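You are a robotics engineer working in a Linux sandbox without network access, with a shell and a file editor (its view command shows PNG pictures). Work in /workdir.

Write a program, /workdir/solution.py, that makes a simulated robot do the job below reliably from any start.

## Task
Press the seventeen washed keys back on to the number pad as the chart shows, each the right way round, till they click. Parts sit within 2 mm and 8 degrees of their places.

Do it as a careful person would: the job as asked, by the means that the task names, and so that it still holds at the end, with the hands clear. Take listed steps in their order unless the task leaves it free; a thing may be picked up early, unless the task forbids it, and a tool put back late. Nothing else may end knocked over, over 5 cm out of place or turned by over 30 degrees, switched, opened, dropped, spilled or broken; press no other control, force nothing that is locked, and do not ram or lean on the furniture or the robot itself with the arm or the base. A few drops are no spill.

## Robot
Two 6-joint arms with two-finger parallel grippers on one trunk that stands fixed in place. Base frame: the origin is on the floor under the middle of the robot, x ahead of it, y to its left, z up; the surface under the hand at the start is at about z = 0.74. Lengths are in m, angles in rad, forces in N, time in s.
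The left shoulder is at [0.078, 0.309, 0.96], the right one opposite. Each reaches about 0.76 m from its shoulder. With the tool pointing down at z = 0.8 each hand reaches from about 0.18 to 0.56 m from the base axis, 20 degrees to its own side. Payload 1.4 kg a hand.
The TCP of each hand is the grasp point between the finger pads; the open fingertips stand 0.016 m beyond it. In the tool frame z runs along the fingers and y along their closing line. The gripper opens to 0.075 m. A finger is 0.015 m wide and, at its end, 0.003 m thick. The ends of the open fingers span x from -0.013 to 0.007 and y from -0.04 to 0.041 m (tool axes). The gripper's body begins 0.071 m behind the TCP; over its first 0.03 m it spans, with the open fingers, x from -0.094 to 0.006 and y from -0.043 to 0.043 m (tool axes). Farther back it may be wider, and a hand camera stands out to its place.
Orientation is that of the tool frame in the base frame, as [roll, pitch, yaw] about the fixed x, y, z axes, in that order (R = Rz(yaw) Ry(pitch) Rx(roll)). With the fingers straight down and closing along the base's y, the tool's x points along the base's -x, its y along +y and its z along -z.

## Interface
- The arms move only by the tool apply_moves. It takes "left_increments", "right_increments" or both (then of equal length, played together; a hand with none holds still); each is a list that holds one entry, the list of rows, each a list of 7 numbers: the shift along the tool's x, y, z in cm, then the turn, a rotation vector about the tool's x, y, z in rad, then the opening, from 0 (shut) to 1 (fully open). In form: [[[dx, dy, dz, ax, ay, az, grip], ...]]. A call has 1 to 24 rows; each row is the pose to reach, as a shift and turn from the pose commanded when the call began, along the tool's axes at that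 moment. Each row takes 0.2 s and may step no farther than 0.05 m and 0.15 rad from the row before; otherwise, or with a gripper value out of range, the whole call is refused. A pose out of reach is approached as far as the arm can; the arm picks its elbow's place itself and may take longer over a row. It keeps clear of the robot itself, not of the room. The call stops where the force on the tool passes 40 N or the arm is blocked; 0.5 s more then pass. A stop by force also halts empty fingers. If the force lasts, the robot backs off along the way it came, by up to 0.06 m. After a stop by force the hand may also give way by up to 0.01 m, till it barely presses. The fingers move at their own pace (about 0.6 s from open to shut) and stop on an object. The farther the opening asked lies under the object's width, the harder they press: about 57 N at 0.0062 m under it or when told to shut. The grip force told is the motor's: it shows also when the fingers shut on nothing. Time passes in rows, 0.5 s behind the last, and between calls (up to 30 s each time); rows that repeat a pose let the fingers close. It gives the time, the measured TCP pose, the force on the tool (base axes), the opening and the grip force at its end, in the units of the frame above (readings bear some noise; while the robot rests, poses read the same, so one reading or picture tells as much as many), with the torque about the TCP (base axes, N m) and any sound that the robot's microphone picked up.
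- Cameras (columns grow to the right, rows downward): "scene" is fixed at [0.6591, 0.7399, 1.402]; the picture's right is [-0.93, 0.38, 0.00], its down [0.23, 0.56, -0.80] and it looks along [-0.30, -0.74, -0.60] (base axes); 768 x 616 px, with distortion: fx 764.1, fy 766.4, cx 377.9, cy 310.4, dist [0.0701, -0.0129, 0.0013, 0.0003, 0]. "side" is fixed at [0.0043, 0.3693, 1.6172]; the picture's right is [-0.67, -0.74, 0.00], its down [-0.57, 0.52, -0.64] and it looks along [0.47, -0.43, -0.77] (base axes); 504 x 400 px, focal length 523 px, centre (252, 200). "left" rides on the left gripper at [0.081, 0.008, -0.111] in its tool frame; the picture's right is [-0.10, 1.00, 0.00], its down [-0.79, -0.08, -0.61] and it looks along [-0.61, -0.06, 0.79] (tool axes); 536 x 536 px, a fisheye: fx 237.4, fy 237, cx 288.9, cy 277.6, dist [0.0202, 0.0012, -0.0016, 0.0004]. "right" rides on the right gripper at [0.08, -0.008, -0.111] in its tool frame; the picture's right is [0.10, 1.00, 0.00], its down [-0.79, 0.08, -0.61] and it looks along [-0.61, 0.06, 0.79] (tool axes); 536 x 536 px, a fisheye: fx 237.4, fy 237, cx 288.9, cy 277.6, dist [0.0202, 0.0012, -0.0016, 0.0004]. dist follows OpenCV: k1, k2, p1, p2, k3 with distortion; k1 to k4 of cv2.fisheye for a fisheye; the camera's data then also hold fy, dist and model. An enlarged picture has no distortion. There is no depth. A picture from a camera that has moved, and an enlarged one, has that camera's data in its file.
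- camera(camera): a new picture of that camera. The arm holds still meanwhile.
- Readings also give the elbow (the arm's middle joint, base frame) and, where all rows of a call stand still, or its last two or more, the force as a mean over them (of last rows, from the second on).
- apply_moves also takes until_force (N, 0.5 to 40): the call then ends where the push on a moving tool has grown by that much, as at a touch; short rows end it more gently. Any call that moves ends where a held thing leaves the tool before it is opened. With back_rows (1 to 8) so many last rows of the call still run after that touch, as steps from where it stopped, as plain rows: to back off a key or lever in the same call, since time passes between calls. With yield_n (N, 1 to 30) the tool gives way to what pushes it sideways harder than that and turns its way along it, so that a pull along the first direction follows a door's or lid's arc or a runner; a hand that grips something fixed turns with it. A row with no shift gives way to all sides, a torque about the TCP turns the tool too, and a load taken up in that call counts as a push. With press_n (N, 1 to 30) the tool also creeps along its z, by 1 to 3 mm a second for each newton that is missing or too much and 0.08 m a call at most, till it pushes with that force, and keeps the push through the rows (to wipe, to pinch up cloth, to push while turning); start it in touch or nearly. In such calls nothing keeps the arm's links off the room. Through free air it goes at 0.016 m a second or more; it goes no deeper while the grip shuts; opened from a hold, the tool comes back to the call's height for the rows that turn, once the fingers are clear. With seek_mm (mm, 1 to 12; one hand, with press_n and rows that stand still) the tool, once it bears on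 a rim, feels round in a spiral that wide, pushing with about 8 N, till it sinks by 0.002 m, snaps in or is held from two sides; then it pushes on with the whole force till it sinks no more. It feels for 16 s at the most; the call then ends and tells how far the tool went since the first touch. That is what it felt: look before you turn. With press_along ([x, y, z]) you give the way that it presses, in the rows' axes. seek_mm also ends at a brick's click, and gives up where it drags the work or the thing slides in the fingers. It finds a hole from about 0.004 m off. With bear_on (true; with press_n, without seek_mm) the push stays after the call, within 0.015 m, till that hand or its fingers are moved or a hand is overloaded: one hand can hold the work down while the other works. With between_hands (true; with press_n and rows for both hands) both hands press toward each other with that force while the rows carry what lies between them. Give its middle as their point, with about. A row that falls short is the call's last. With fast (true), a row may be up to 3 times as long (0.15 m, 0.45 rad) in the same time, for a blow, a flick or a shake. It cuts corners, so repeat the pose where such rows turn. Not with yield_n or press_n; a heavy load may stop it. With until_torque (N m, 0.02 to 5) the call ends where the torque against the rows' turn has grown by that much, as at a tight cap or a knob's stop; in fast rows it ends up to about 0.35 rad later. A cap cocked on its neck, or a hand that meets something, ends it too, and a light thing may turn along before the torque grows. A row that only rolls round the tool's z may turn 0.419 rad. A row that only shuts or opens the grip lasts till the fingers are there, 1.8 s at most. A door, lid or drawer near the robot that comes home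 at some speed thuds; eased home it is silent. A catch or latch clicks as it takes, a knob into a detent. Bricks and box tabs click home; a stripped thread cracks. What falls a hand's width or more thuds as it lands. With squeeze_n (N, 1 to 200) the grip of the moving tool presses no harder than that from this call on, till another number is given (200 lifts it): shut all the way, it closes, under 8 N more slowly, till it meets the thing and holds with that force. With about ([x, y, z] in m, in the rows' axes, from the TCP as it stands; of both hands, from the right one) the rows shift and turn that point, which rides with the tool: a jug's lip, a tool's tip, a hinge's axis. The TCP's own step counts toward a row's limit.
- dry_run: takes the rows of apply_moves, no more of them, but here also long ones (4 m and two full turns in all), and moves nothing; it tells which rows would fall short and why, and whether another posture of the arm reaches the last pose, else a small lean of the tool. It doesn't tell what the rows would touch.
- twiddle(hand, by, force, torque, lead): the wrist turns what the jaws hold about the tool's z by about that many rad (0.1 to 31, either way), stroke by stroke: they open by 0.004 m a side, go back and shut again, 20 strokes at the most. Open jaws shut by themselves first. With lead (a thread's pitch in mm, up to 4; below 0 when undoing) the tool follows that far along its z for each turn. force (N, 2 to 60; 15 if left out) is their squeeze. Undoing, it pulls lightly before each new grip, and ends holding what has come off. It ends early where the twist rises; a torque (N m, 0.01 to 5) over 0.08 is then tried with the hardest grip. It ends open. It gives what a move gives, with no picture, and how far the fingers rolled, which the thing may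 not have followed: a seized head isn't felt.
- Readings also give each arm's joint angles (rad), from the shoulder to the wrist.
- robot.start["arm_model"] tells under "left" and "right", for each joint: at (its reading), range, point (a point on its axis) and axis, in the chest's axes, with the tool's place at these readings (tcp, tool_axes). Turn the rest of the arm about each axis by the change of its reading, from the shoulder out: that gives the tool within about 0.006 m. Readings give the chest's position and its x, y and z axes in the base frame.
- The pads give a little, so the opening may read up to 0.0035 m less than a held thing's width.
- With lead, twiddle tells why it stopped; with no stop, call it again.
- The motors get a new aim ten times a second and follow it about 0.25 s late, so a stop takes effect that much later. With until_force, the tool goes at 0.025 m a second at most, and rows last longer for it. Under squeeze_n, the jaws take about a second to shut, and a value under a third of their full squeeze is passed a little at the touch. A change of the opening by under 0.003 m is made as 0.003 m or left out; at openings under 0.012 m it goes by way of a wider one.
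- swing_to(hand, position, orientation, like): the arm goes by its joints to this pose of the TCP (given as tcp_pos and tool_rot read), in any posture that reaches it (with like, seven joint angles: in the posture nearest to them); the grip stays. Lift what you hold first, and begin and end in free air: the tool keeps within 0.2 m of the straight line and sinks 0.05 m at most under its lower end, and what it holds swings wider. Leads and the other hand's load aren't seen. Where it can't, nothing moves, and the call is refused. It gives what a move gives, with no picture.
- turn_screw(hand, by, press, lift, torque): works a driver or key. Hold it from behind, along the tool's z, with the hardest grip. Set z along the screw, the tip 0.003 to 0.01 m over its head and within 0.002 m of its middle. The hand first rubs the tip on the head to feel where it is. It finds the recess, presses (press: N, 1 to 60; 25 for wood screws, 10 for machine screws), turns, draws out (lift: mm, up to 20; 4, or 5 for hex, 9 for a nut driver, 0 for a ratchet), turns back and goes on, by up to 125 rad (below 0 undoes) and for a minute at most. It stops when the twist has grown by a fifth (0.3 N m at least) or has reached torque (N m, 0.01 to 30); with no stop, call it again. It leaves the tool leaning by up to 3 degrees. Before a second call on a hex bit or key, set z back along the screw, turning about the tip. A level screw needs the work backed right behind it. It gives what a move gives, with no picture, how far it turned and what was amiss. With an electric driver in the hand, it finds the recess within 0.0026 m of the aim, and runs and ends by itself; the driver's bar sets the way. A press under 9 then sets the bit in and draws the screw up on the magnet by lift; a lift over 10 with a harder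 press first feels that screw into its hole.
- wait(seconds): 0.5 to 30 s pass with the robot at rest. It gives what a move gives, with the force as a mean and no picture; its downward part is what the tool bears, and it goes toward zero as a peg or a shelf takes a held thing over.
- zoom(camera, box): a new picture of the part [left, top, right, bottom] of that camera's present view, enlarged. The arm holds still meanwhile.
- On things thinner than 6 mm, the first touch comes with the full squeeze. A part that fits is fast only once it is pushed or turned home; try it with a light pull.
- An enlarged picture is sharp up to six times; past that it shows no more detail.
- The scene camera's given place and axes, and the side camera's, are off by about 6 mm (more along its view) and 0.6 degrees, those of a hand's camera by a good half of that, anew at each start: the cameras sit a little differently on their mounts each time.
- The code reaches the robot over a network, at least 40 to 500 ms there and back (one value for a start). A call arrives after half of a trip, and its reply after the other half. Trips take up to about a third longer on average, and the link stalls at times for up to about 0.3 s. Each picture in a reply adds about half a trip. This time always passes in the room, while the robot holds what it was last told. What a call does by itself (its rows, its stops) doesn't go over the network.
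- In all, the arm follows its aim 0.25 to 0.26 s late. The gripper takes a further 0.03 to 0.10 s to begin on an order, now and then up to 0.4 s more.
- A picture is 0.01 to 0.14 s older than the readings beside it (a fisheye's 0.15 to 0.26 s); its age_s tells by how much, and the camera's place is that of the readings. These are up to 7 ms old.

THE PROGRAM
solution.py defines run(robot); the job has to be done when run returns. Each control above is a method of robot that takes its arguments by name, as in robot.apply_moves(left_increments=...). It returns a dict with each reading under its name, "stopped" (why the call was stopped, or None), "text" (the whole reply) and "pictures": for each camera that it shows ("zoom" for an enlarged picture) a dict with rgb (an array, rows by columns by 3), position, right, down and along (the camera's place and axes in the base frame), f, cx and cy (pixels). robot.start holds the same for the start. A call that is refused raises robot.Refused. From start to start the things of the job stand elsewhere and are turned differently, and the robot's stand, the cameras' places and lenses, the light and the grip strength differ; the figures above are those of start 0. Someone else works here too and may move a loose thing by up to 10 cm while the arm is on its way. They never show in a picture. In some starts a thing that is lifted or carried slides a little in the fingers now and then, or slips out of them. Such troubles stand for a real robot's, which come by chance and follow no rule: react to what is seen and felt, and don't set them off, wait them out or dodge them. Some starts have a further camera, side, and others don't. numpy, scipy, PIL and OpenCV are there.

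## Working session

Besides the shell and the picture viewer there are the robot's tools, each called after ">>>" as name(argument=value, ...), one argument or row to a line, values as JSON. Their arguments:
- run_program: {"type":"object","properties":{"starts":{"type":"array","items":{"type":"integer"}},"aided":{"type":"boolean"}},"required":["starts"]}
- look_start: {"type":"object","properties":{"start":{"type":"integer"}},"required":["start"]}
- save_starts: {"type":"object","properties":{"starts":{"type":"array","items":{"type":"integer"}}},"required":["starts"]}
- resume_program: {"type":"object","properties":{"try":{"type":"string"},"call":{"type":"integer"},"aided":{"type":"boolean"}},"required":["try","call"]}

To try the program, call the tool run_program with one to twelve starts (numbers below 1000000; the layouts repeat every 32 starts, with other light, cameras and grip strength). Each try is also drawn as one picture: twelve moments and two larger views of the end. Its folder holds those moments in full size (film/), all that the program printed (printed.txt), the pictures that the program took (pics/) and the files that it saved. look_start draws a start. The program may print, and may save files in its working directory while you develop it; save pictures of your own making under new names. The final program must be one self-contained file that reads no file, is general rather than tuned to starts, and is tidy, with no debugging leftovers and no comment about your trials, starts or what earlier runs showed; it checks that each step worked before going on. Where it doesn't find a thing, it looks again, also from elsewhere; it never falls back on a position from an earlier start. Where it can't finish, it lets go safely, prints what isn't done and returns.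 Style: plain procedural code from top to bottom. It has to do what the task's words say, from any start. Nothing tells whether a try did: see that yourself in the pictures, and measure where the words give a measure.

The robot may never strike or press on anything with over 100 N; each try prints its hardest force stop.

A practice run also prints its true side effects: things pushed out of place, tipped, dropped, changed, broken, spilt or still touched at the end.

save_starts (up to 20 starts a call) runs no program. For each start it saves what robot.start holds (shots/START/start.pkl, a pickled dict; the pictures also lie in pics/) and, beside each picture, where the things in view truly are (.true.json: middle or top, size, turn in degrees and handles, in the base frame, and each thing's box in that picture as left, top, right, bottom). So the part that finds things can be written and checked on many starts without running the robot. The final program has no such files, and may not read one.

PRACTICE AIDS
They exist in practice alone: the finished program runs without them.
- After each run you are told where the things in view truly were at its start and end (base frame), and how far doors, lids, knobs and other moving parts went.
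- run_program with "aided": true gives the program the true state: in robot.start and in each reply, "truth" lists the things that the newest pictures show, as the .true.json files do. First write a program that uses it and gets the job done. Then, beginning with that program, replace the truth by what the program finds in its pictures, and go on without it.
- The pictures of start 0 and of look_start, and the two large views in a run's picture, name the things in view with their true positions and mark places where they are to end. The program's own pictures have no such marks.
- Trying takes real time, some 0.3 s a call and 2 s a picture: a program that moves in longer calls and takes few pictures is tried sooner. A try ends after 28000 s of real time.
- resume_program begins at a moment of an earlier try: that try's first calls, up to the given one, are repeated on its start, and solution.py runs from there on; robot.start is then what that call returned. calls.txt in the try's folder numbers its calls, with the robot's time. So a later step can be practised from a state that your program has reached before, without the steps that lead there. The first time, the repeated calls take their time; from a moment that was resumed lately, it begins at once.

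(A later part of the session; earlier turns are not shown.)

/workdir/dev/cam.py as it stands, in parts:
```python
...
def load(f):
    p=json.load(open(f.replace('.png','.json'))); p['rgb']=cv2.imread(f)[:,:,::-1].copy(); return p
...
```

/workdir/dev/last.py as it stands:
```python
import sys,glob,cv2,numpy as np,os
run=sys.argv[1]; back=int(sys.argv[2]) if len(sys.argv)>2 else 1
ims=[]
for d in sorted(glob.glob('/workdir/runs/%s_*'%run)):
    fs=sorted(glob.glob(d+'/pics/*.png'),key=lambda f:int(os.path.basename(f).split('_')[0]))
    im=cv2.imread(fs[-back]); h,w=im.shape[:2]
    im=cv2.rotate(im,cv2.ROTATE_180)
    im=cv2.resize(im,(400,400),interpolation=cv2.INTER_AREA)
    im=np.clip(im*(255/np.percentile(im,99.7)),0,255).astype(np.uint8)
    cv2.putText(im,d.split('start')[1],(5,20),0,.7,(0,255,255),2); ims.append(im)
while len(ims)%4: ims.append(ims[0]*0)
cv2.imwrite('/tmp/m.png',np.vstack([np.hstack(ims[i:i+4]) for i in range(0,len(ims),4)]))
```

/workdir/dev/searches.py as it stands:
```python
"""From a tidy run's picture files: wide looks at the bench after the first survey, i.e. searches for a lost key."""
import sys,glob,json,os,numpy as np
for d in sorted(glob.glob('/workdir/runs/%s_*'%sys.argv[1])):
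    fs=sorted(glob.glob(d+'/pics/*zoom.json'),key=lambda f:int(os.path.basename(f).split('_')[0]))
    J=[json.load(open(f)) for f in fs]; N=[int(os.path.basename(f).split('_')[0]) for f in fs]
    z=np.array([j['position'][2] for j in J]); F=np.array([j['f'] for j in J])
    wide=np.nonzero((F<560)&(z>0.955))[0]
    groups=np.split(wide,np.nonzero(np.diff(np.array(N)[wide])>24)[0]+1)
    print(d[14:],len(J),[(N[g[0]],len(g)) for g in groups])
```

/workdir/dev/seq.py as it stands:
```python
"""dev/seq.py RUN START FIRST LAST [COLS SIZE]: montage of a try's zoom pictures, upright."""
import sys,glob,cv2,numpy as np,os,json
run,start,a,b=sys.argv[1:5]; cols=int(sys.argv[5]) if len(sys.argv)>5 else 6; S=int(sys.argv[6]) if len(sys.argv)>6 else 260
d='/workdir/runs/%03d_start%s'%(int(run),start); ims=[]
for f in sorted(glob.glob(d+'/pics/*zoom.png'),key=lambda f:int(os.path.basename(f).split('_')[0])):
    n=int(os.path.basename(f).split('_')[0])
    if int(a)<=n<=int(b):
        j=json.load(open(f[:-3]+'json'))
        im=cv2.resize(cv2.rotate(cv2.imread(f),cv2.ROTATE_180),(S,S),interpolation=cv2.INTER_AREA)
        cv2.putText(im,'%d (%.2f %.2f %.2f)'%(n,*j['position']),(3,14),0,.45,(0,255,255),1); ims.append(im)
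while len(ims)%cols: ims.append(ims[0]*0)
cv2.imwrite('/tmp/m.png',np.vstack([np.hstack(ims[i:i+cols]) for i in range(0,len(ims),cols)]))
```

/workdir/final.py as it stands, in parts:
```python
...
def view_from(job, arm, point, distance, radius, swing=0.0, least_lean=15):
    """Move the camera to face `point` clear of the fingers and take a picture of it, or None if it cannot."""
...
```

View /tmp/m.png

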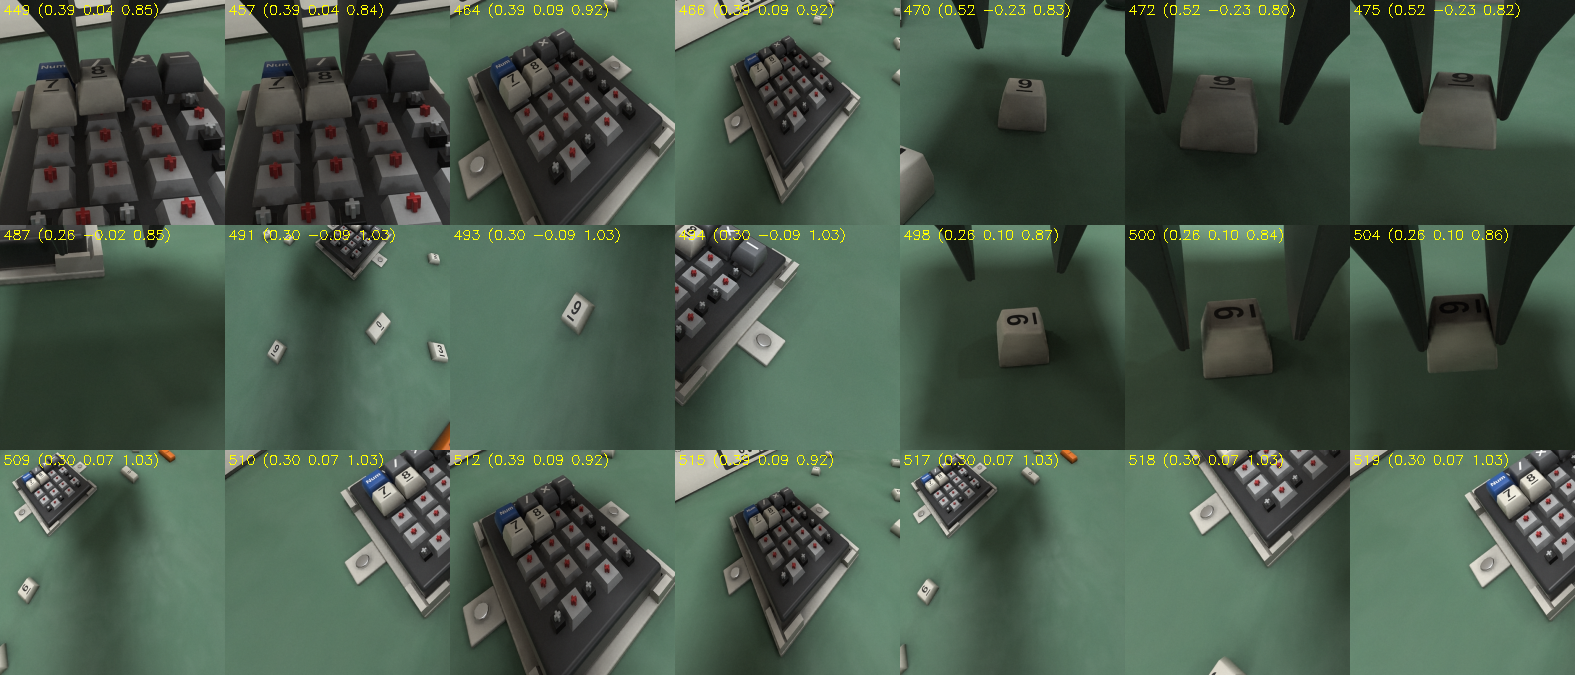

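```bash
cd /workdir && grep -n "CRUISE_Z" final.py; sed -n 1000,1182p final.py; python - <<'E'
import glob,os,json
d='/workdir/runs/033_start193'
N=sorted(int(os.path.basename(f).split('_')[0]) for f in glob.glob(d+'/pics/*zoom.png'))
L=[l.split() for l in open(d+'/calls.txt') if l[0].isdigit()]
Z=[i for i,l in enumerate(L) if l[-1]=='zoom']
i=Z[N.index(504)]
print(len(N),len(Z)); print(L[i-4:i+8])
print(json.load(open(d+'/pics/504_zoom.json')))
E
```

```text
1012:CRUISE_Z = BENCH_Z + 0.085
1230:    out, back = (shifted(pose, UP * max(CRUISE_Z - pose[2, 3], 0)) for pose in (start, goal))
1250:        safe = tool[0, 3] < job["pad"][0, 3] + 0.12 and tool[2, 3] > CRUISE_Z
1310:        if travel(job, arm, frame(axes, [*(arm["foot"] - 0.27 * axes[:, 0])[:2], CRUISE_Z]), FULL_GAP):
    def measure():
        view["camera"] = mount_of(arm)
        slopes = np.zeros((4, len(USUAL_ERROR)))
        slopes[:, MOUNT] = -pixel_slopes(view, tips, view["camera"][:3, 3]).reshape(4, 6)
        return (pixels - pixels_of(view, tips)).ravel() / 0.7, slopes / 0.7

    learn_error(arm, measure)
    return True


# ---------------------------------------------------------------- choosing grips and ways

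CRUISE_Z = BENCH_Z + 0.085
# Height of the fingertips over the bench: in a grip that fits between the keys on the pad, and in a firm one.
SHALLOW, DEEP = 9.9 * MM, 4.2 * MM
SEATING_LEANS = np.array([15, 20, 25, 30, 35, 40, 43]) * DEG
ALL_LEANS = np.array([-32, -15, 5, 20, 32, 38, 43, 48]) * DEG
# The greatest strain at which a key is taken straight to its seat.
EASY = 3.2
MAP_STEP = 0.005
MAP_CELLS = np.stack(np.meshgrid(np.arange(0.1, 0.9, MAP_STEP), np.arange(-0.7, 0.7, MAP_STEP), BENCH_Z), -1)[:, :, 0]


def over_pad(job, points, margin):
    return np.all(np.abs(placed(inverse(job["pad"]), points)[..., :2]) < PAD_BOX[:2] + margin, axis=-1)


def on_map(image, points):
    return sample(image, (points - MAP_CELLS[0, 0])[:, :2] / MAP_STEP)


def known_keys(job):
    return {name: seat_of(job, name) for name in job["seated"]} | job["loose"]


def heights_under(job, points, name):
    """How high things stand under these points, but for the named key.

    Where no bare bench has been seen, something is taken to rise steeply, except on the robot's own side.
    """
    heights = 1.5 * on_map(job["unseen"], points) * (points[:, 0] > 0.3)
    heights[over_pad(job, points, 25 * MM)] = 5 * MM
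    heights[over_pad(job, points, 3 * MM)] = STEM_TOP
    for other, pose in known_keys(job).items():
        near = np.flatnonzero(np.linalg.norm((points - pose[:3, 3])[:, :2], axis=1) < 0.035)
        if other != name and len(near):
            body = body_of(other, pose)
            outline = cv2.convexHull(body[:, :2].astype(np.float32))
            for index in near:
                if cv2.pointPolygonTest(outline, points[index, :2].tolist(), True) > -3 * MM:
                    heights[index] = max(heights[index], body[:, 2].max() + 1 * MM - BENCH_Z)
    return BENCH_Z + heights


def width_in_grip(name, grip):
    return np.ptp(key_corners(size_of(name)) @ grip[:3, 1])


def strain(arm, tool):
    """How awkward this pose of the tool is; an arm near full stretch, or folded tight, is unsteady."""
    angles = joints_for(arm, tool, margin=0.1)
    if angles is None:
        return np.inf
    lean = np.arcsin(-tool[2, 0])
    return 12 * max(1.35 - angles[2], angles[2] - 2.15, 0) ** 2 + 10 * (lean - 20 * DEG) ** 2


def strain_on_bench(job, arm, name, pose, grip):
    """The strain of holding the key at `pose`; endless if the hand has no room there, more if the view is barred."""
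    tool = pose @ grip
    low, high = np.array(finger_pieces(width_in_grip(name, grip) + 10 * MM))[::2].reshape(2, 2, 4, 3).swapaxes(0, 1)
    fingers = np.linspace(low, high, 5).reshape(-1, 3)
    hand = placed(tool, np.vstack([fingers, low.reshape(-1, 3) * [1, 0.6, 1], HAND_POINTS]))
    if np.any(heights_under(job, hand, name) > np.maximum(hand[:, 2], BENCH_Z + 6 * MM)):
        return np.inf
    sight = np.linspace(middle_of(pose), placed(tool, arm["mount"][:3, 3]), 20)
    barred = np.max(heights_under(job, sight, name) - sight[:, 2])
    return strain(arm, tool) + max(barred, 0) / (3 * MM)


def grip_on(name, pose, heading, lean, height):
    """The tool's pose in the frame of a key on the bench, with the fingers' lowest corner at `height`."""
    axes = tool_axes(heading, lean)
    ends = np.array([(x, 0, FINGER_SECTIONS[0][0]) for x in FINGER_SECTIONS[0][1:3]]) * MM @ axes.T
    tip = np.append(np.average(ends, axis=0, weights=[1, 9 if height == SHALLOW else 1])[:2], ends[:, 2].min())
    return inverse(pose) @ frame(axes, spot_under(name, pose) + UP * height - tip)


def headings_for(pose):
    """The headings in which the fingers close on two opposite sides of a key on the bench."""
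    level = [axis for axis in pose[:3, :2].T if abs(axis[2]) < 0.4]
    return [np.arctan2(axis[1], axis[0]) + side * np.pi / 2 for axis in level for side in (-1, 1)]


def seating_plan(job, name, pose):
    """The easiest way to take the key from `pose` straight to its seat: strain, arm and grip."""
    plans = []
    for arm, lean in itertools.product(job["arms"], SEATING_LEANS if stands(pose) else []):
        grip = grip_on(name, pose, yaw_of(pose) + np.pi / 2, lean, SHALLOW)
        known = (name, arm["hand"], lean)
        if known not in job["seat strain"]:
            job["seat strain"][known] = strain(arm, seat_of(job, name) @ grip)
        plans.append((job["seat strain"][known], arm, grip))
    least = min((plan[0] for plan in plans), default=np.inf)
    plans = [(2 * (cost - least) + strain_on_bench(job, arm, name, pose, grip), arm, grip)
             for cost, arm, grip in plans if cost < least + 1]
    return min(plans, key=lambda plan: plan[0], default=(np.inf, None, None))


def free_spots(job, name, middles):
    """Bare places where this key has not been set down before, a few near each of these points."""
    cells = MAP_CELLS[::4, ::4].reshape(-1, 3)
    bare = on_map(cv2.dilate(job["unseen"], np.ones((15, 15))), cells) == 0
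    bare &= ~over_pad(job, cells, 35 * MM)
    for other in job["last seen"].keys() - job["seated"] - {name}:
        bare &= np.linalg.norm((cells - job["last seen"][other])[:, :2], axis=1) > 0.055
    for spot in job["set down"][name]:
        bare &= np.linalg.norm(cells - spot, axis=1) > 0.025
    cells = cells[bare]
    nearest = [np.linalg.norm(cells[:, :2] - middle, axis=1).argsort() for middle in middles]
    return [cell for order in nearest for cell in cells[order[:12:4]]]


def firm_grips(job, name, pose):
    """Ways to take a firm hold of a key on the bench: strain, arm and grip.

    Where a square grip on its middle is hard, they include grips on its near end, askew or with the hand banked.
    """
    odd_grips = itertools.product((0, 1), range(-4, 5), range(-2, 3))
    takes = []
    for oddness, short, askew, bank in sorted((2 * odd[0] + odd[1] ** 2 + 3 * odd[2] ** 2, *odd) for odd in odd_grips):
        if takes and takes[0][0] < oddness + 2:
            break
        for arm, square, lean in itertools.product(job["arms"], headings_for(pose), ALL_LEANS):
            heading = square + askew * 11 * DEG
            ahead = rotation(UP * heading)[:, 0]
            pinch = pose @ grip_on(name, pose, heading, lean, DEEP) @ frame(origin=PINCH)
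            shift = -4 * MM * short * ahead + max(2 * MM * short, 1.3 * MM * abs(bank)) * UP
            grip = inverse(pose) @ nudged(pinch, np.append(shift, bank * 10 * DEG * ahead)) @ frame(origin=-PINCH)
            takes.append((strain_on_bench(job, arm, name, pose, grip) + oddness, arm, grip))
        takes = sorted((take for take in takes if take[0] < np.inf), key=lambda take: take[0])
    return takes


def squared(grip):
    """The grip that comes of this one when the shutting fingers have turned the key square between them."""
    held = inverse(grip)
    across = max(np.vstack([held[:3, :2].T, -held[:3, :2].T]), key=lambda axis: axis[1])
    axes = Rotation.align_vectors([[0, 1, 0]], [across])[0].as_matrix() @ held[:3, :3]
    return inverse(frame(axes, middle_of(held) * [1, 0, 1] - middle_of(frame(axes))))


def relay_plan(job, name, takes):
    """A way to set a standing key down where it is easy to seat from: arm, grip and the key's new pose, or None."""
    best, plan = np.inf, None
    spots = free_spots(job, name, [(0.38, y) for y in (0, 0.1, -0.1, 0.22, -0.22)])
    for turn in np.array([0, 30, -30, 60, -60, 90, -90, 130, -130]) * DEG:
        for spot in spots:
            goal = frame(rotation(UP * (yaw_of(job["pad"]) + turn)), spot)
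            onward = seating_plan(job, name, goal)[0]
            easy = onward < EASY and seating_plan(job, name, shifted(goal, [-8 * MM, 0, 0]))[0] < EASY
            onward = 2 * onward if easy else 40 + 20 * abs(turn) + 50 * abs(spot[1])
            for cost, arm, grip in takes:
                if onward + cost < best:
                    total = onward + cost + strain_on_bench(job, arm, name, goal, squared(grip))
                    if total < best:
                        best, plan = total, (arm, grip, goal)
        if best < 20 and turn <= 0:
            break
    return plan


def trouble_to_right(job, name, pose):
    """Nothing if a key on its side at `pose` can be taken with a lean that leaves room to turn it up.

    Otherwise the more, the farther its top faces away from the robot.
    """
    facing = np.arctan2(pose[1, 2], pose[0, 2])
    grips = [grip_on(name, pose, facing + np.pi, ALL_LEANS[-2], DEEP), grip_on(name, pose, facing, ALL_LEANS[0], DEEP)]
    ready = any(strain_on_bench(job, arm, name, pose, grip) < 10 for arm in job["arms"] for grip in grips)
    return 0 if ready else 25 + 10 * np.cos(facing)


443 443
[['446', '926.7', 's', 'zoom'], ['447', '928.5', 's', 'apply_moves'], ['448', '930.3', 's', 'apply_moves'], ['449', '932.9', 's', 'apply_moves'], ['450', '933.1', 's', 'zoom'], ['451', '936.0', 's', 'apply_moves'], ['452', '937.4', 's', 'apply_moves'], ['453', '940.0', 's', 'apply_moves'], ['454', '944.0', 's', 'apply_moves'], ['455', '944.2', 's', 'zoom'], ['456', '944.8', 's', 'zoom'], ['457', '950.2', 's', 'apply_moves']]
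{'position': [0.2598, 0.1035, 0.8615], 'right': [0.9754, 0.2177, -0.0349], 'down': [0.1437, -0.5081, 0.8492], 'along': [0.1671, -0.8334, -0.5269], 'f': 1398.3, 'cx': 279.4, 'cy': 388.9, 'age_s': 0.236}
```

View /workdir/runs/033_start193/film.png

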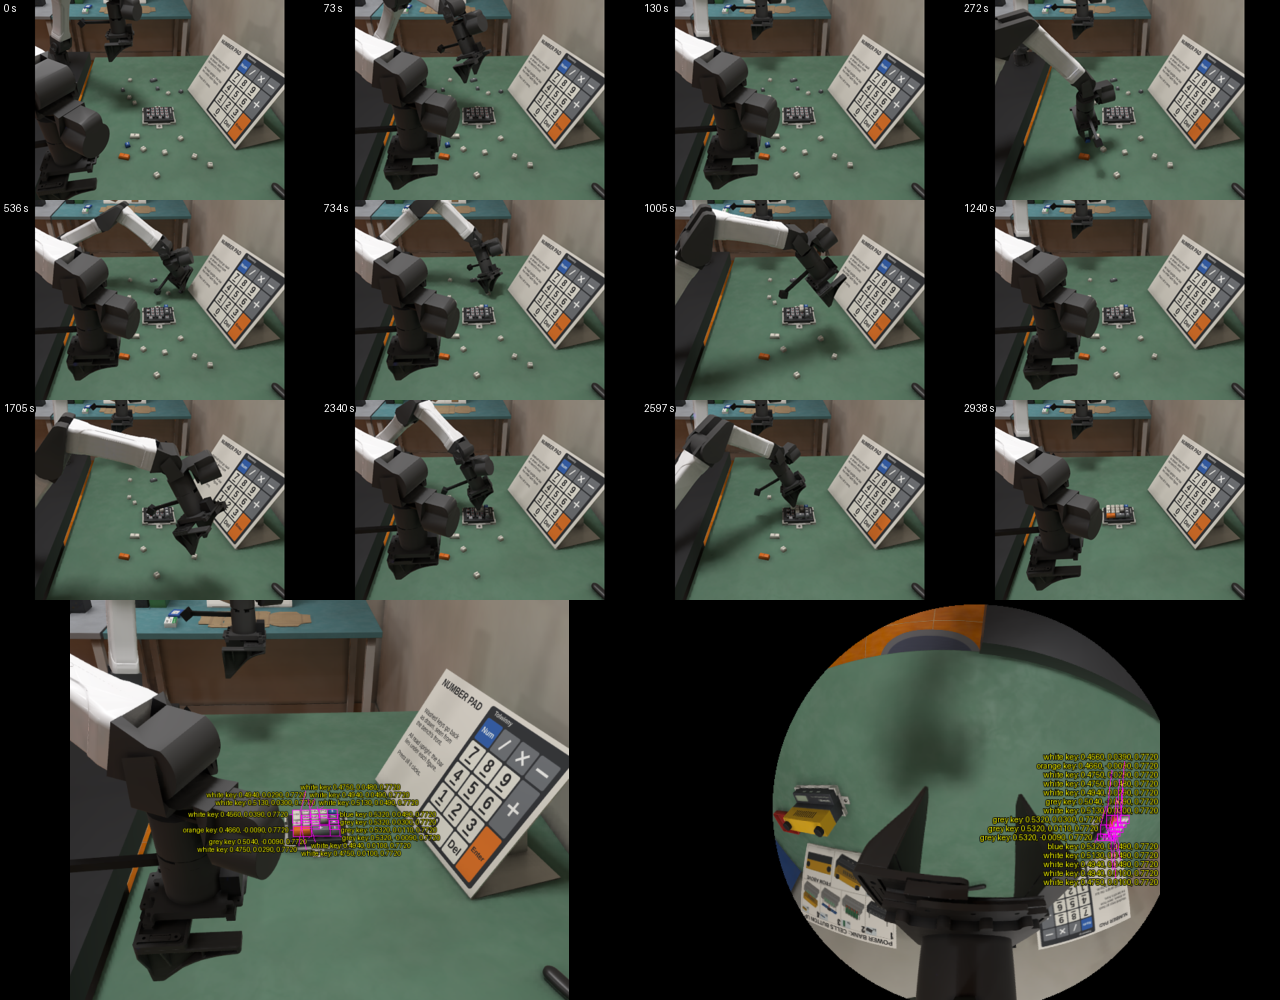

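```bash
cd /workdir && cat > solution.py <<'E'
def run(robot):
    print(robot.start["text"][:900])
E
```

```text
(no output)
```

>>> resume_program(
  try="033_start193",
  call=451,
)

```text
start 193: the program ran to its end; ended at 936 s after 0 calls; force stops 0; side effects: np nine is still touched; picture: runs/034_start193/film.png
truly, at the start (base frame, m): blue key middle [0.376, -0.145, 0.747], turned -73.0 degrees; grey key middle [0.507, 0.238, 0.747], turned -84.0 degrees; grey key middle [0.337, 0.234, 0.747], turned -78.0 degrees; grey key middle [0.618, 0.206, 0.747], turned -50.0 degrees; white key middle [0.509, -0.189, 0.747], turned -77.0 degrees; white key middle [0.555, 0.192, 0.747], turned -139.0 degrees; white key middle [0.655, -0.253, 0.747], turned -97.0 degrees; grey key middle [0.491, 0.321, 0.747], turned -64.0 degrees; white key middle [0.61, -0.212, 0.747], turned -119.0 degrees; white key middle [0.369, 0.326, 0.747], turned -122.0 degrees; white key middle [0.396, 0.12, 0.747], turned -76.0 degrees; white key middle [0.475, -0.286, 0.747], turned -60.0 degrees; white key middle [0.574, -0.121, 0.747], turned -62.0 degrees; white key middle [0.433, -0.169, 0.747], turned -54.0 degrees; orange key middle [0.367, -0.201, 0.747], turned -108.0 degrees; white key middle [0.401, -0.1, 0.747], turned -7.0 degrees
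truly, at the end (base frame, m): blue key middle [0.532, 0.049, 0.772], turned -90.0 degrees; grey key middle [0.532, 0.03, 0.772], turned -90.0 degrees; grey key middle [0.532, 0.011, 0.772], turned -90.0 degrees; grey key middle [0.532, -0.008, 0.772], turned -90.0 degrees; white key middle [0.513, 0.049, 0.772], turned -90.0 degrees; white key middle [0.513, 0.03, 0.772], turned -90.0 degrees; white key middle [0.086, -0.056, 0.51], turned -22.0 degrees; grey key middle [0.491, 0.321, 0.747], turned -64.0 degrees; white key middle [0.61, -0.212, 0.747], turned -119.0 degrees; white key middle [0.369, 0.326, 0.747], turned -122.0 degrees; white key middle [0.396, 0.12, 0.747], turned -76.0 degrees; white key middle [0.475, -0.286, 0.747], turned -60.0 degrees; white key middle [0.574, -0.121, 0.747], turned -62.0 degrees; white key middle [0.433, -0.169, 0.747], turned -54.0 degrees; orange key middle [0.367, -0.201, 0.747], turned -108.0 degrees; white key middle [0.401, -0.1, 0.747], turned -7.0 degrees
t: 936.0
left_tcp_pos: [0.3695, 0.0041, 0.8008]
left_tool_rot: [-3.063, 0.374, 1.663]
left_wrist_force: [0.0, -0.6, 1.9]
left_wrist_torque: [0.13, 0.02, 0.05]
left_finger_gap: 0.0007
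left_gripper_force: 0.1
left_joint angles: [0.709, 0.679, 0.0, 1.637, 0.606, 1.255, -0.749]
left_elbow: [0.2011, 0.1791, 1.165]
right_tcp_pos: [0.2914, -0.4245, 0.9562]
right_tool_rot: [-3.128, -0.084, 3.072]
right_wrist_force: [0.6, -0.5, 0.9]
right_wrist_torque: [0.0, 0.0, 0.01]
right_finger_gap: 0.0745
right_gripper_force: 0.0
right_joint angles: [-0.412, 0.192, 0.0, 1.728, 1.297, 1.611, -0.34]
right_elbow: [0.1239, -0.328, 1.2189]
left joints allow a turn about the tool's z of: [1.222, -2.967]
chest position: [-0.0, -0.0001, 0.9601]
chest axes: [[1.0, 0.0, 0.0], [0.0, 1.0, 0.0], [0.0, 0.0, 1.0]]
stops so far: 1
stopped in row 10 (left hand): the held thing left the tool; the commanded pose is now the mea
```

```bash
cd /workdir && cp old/final_v8.py solution.py && python dev/seq.py 33 196 1105 1230 8 200
```

```text
(no output)
```

View /tmp/m.png

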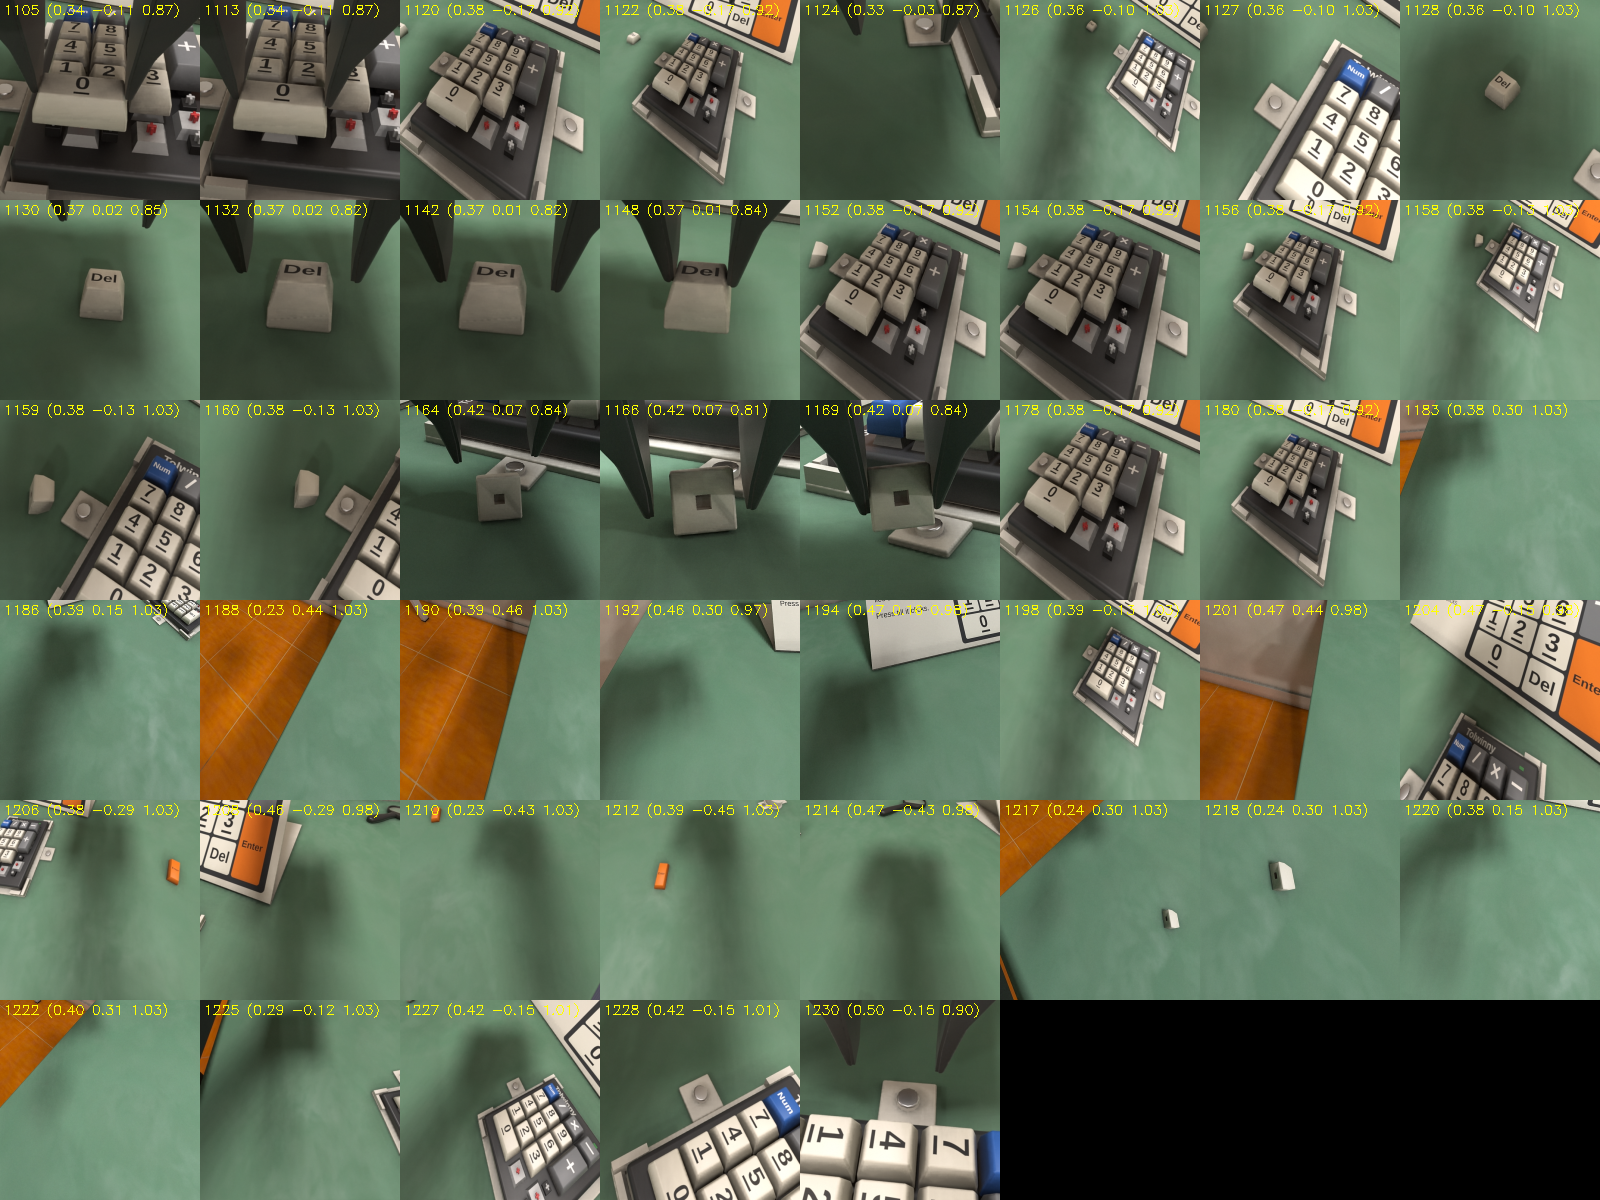

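```bash
cd /workdir
grep -n "^def read_fallen_key" -A48 final.py; grep -n "^def not_bench" -A22 final.py; grep -n "^def track_key" -A32 final.py; ls shots | tr '\n' ' '; ls dev; python dev/seq.py 33 188 662 770 9 176
```

```text
817:def read_fallen_key(view, centre, size):
818-    """The pose of the key of this size that lies on its side or its top at `centre`, or None."""
819-    patches = cv2.connectedComponents(not_bench(view) * (1 - view["hidden"]))[1]
820-    column, row = np.clip(pixels_of(view, centre), 0, np.array(patches.shape[::-1]) - 1).astype(int)
821-    if not patches[row, column]:
822-        return None
823-    patch = patches == patches[row, column]
824-    centre = point_under(view, np.argwhere(patch).mean(axis=0)[::-1], centre[2])
825-    guesses = []
826-    for tilt, yaw in itertools.product(FALLEN_TILTS, np.arange(0, 360, 10) * DEG):
827-        pose = resting(size, rotation(UP * yaw) @ rotation(tilt), [*centre[:2], BENCH_Z])
828-        guesses.append((np.sum(outline_mask(view, [placed(pose, key_corners(size))]) != patch), pose))
829-    guesses.sort(key=lambda guess: guess[0])
830-    pose, share = max((fit_key(view, size, pose, STANDING, reach=1.5 * MM) for _, pose in guesses[:30]),
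831-                      key=lambda fit: fit[1])
832-    on_bench = abs(placed(pose, key_corners(size))[:, 2].min() - BENCH_Z) < 10 * MM
833-    return pose if share > 0.65 and on_bench else None
834-
835-
836-# ---------------------------------------------------------------- seeing the pad and the fingers
837-
838-def stem_spots(view):
839-    """Pixels and areas of the spots that have the colour and about the size of a stem."""
840-    red, green, blue = view["rgb"].transpose(2, 0, 1)
841-    mask = (red - np.maximum(green, blue) > 0.27 * (red + 15)) & (green - blue < 0.17 * red + 3)
842-    spots, areas = spots_in(view, mask, BENCH_Z + STEM_Z)
843-    sized = (areas > 3.5) & (areas < 32)
844-    return spots[sized], areas[sized]
845-
846-
847-def best_shift(stems, places, reach):
848-    """The shift up to `reach` that lays the stems best on these places, and then their distances from them."""
849-    offsets = (places[None] - stems[:, None])[..., :2]
850-    shifts = np.vstack([[0, 0], offsets[np.linalg.norm(offsets, axis=2) < reach]])
851-    apart = np.linalg.norm(offsets[None] - shifts[:, None, None], axis=3)
852-    best = np.minimum(apart.min(axis=2), 7 * MM).sum(axis=1).argmin()
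853-    return np.append(shifts[best], 0), apart[best]
854-
855-
856-def skewed_miss(stems, places, apart):
857-    """How far most stems are from these places once their pattern is skewed to fit, as a slanting view may need."""
858-    for _ in range(3):
859-        near = apart.min(axis=1).argsort()[:-1]
860-        skew = np.linalg.lstsq(stems[near], places[apart[near].argmin(axis=1)], rcond=None)[0]
861-        apart = np.linalg.norm(places - (stems @ skew)[:, None], axis=2)
862-    return apart[near].min(axis=1).mean()
863-
864-
865-def read_pad(view):
615:def not_bench(view):
616-    """Mask of the pixels whose hue is not the green of the bench."""
617-    red, green, blue = np.log(cv2.GaussianBlur(view["rgb"], (0, 0), 0.7) + 8).transpose(2, 0, 1)
618-    greenness, blueness = green - 0.65 * red - 0.35 * blue, blue - red
619-    bench = greenness > 0.7 * np.percentile(greenness, 90)
620-    if not bench.any():
621-        return np.ones(bench.shape, np.uint8)
622-    other = (greenness < 0.6 * np.median(greenness[bench])) | (np.abs(blueness - np.median(blueness[bench])) > 0.45)
623-    return cv2.morphologyEx(other.astype(np.uint8), cv2.MORPH_OPEN, np.ones((2, 2)))
624-
625-
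626-def spots_in(view, mask, height):
627-    """Middles of the patches of `mask` that lie wholly in the picture, and their areas in square mm."""
628-    _, _, stats, middles = cv2.connectedComponentsWithStats(mask.astype(np.uint8))
629-    whole = np.all((stats[:, :2] > 0) & (stats[:, :2] + stats[:, 2:4] < mask.shape[::-1]), axis=1)
630-    local = placed(inverse(view["camera"]), point_under(view, middles[whole], height))
631-    per_pixel = local[:, 2] ** 3 / np.linalg.norm(local, axis=1) / (view["f"] * MM) ** 2
632-    return middles[whole], stats[whole, cv2.CC_STAT_AREA] * per_pixel
633-
634-
635-def hide(view, bodies):
636-    """The same view, with what lies behind these convex bodies left out."""
637-    hidden = view["hidden"] | outline_mask(view, bodies)
785:def track_key(view, name, guesses, spread, reach):
786-    """The pose of this key if it is seen within `reach` of one of the guessed poses, else None."""
787-    fits = [judge_key(view, name, guess, spread, reach) for guess in guesses]
788-    score, share, pose = max(fits, key=lambda fit: fit[0] + fit[1])
789-    return pose if share > (0.3 if score > 0.7 else 0.6) else None
790-
791-
792-def legend_guesses(view, pose, turns, reach):
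793-    """Score, pose and name of every legend near `pose`, at so many turns round its z. The best comes first."""
794-    guesses = []
795-    for turn in range(turns):
796-        turned = pose @ frame(rotation(UP * 2 * np.pi * turn / turns))
797-        top, blur = top_picture(view, turned, reach)
798-        guesses += [(*match_legend(top, blur, name, turned), name) for name in CHART]
799-    return sorted(guesses, key=lambda guess: -guess[0])
800-
801-
802-def misread(view, name, pose):
803-    """Whether the key at `pose` clearly shows another legend, or this one another way round."""
804-    own = match_legend(*top_picture(view, pose, 3 * MM), name, pose)[0]
805-    return legend_guesses(view, pose, 4, 3 * MM)[0][0] > max(own + 0.025, 0.8)
806-
807-
808-def read_key(view, centre):
809-    """Name and pose of the key that stands upright at `centre`, or None."""
810-    guesses = legend_guesses(view, frame(origin=[*centre[:2], BENCH_Z]), 90, 8 * MM)
811-    fits = [(*judge_key(view, name, pose, STANDING, 1 * MM), name) for _, pose, name in guesses[:16]]
812-    clearest = max(fit[0] for fit in fits)
813-    score, share, pose, name = max(fits, key=lambda fit: fit[0] + 0.4 * fit[1] * (fit[0] > clearest - 0.02))
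814-    return (name, pose) if score > 0.85 and share > 0.35 else None
815-
816-
817-def read_fallen_key(view, centre, size):
0 1 10 11 12 13 14 15 16 17 18 19 2 20 21 22 23 24 25 26 27 28 29 3 30 31 4 5 6 7 8 9 V.pkl
an8.py
base.py
base2.py
build.sh
calib1.py
cam.py
chg.py
cover.py
crop.py
e1.py
e10.py
e11.py
e2.py
e3.py
e4.py
e5.py
e6.py
e7.py
e8.py
e9.py
ed.py
ends.py
evalpick.py
fallstat.py
final.py
glyph.py
glyph2.py
glyphs.pkl
kin.py
last.py
lib7.py
lsc.py
lsc2.py
margins.py
mock.py
mont.py
multi.py
onpad.py
padfit.py
padmove.py
rec.py
refit.py
rr.py
rsc.py
searches.py
seq.py
shape.py
shape2.py
shape3.py
shiftleg.py
show.py
story.py
taps.py
trimstat.py
x1.py
x2.py
```

View /tmp/m.png

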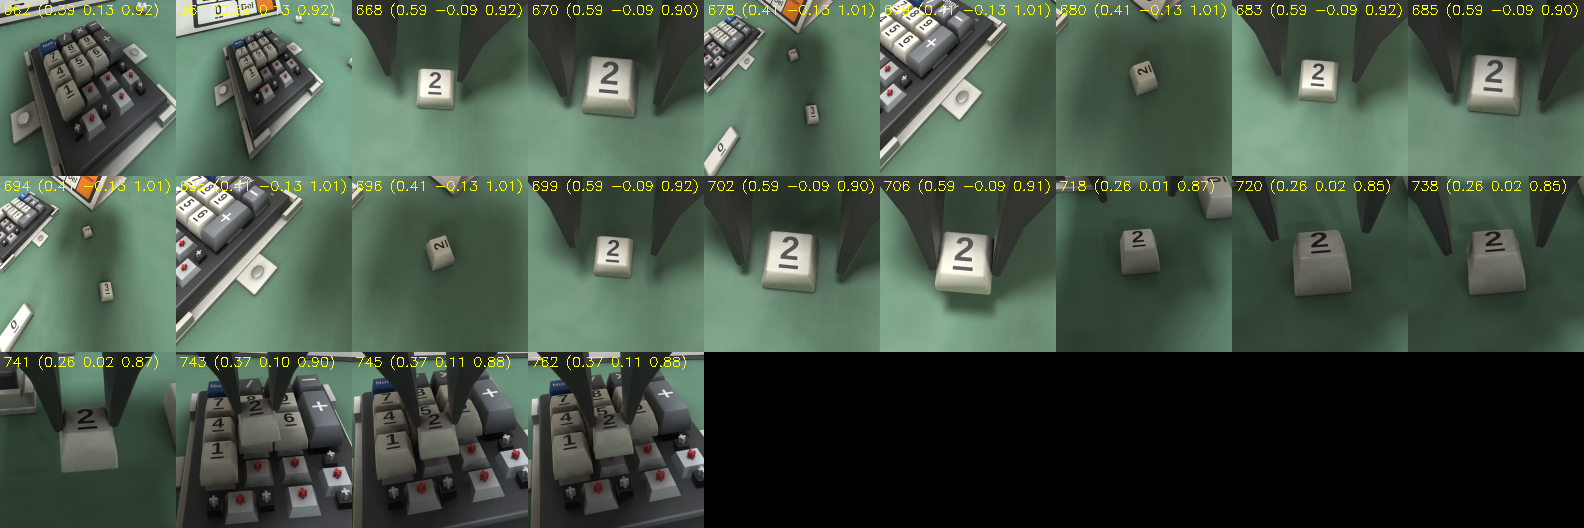

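```bash
cd /workdir && python dev/seq.py 33 188 741 860 5 320
```

```text
(no output)
```

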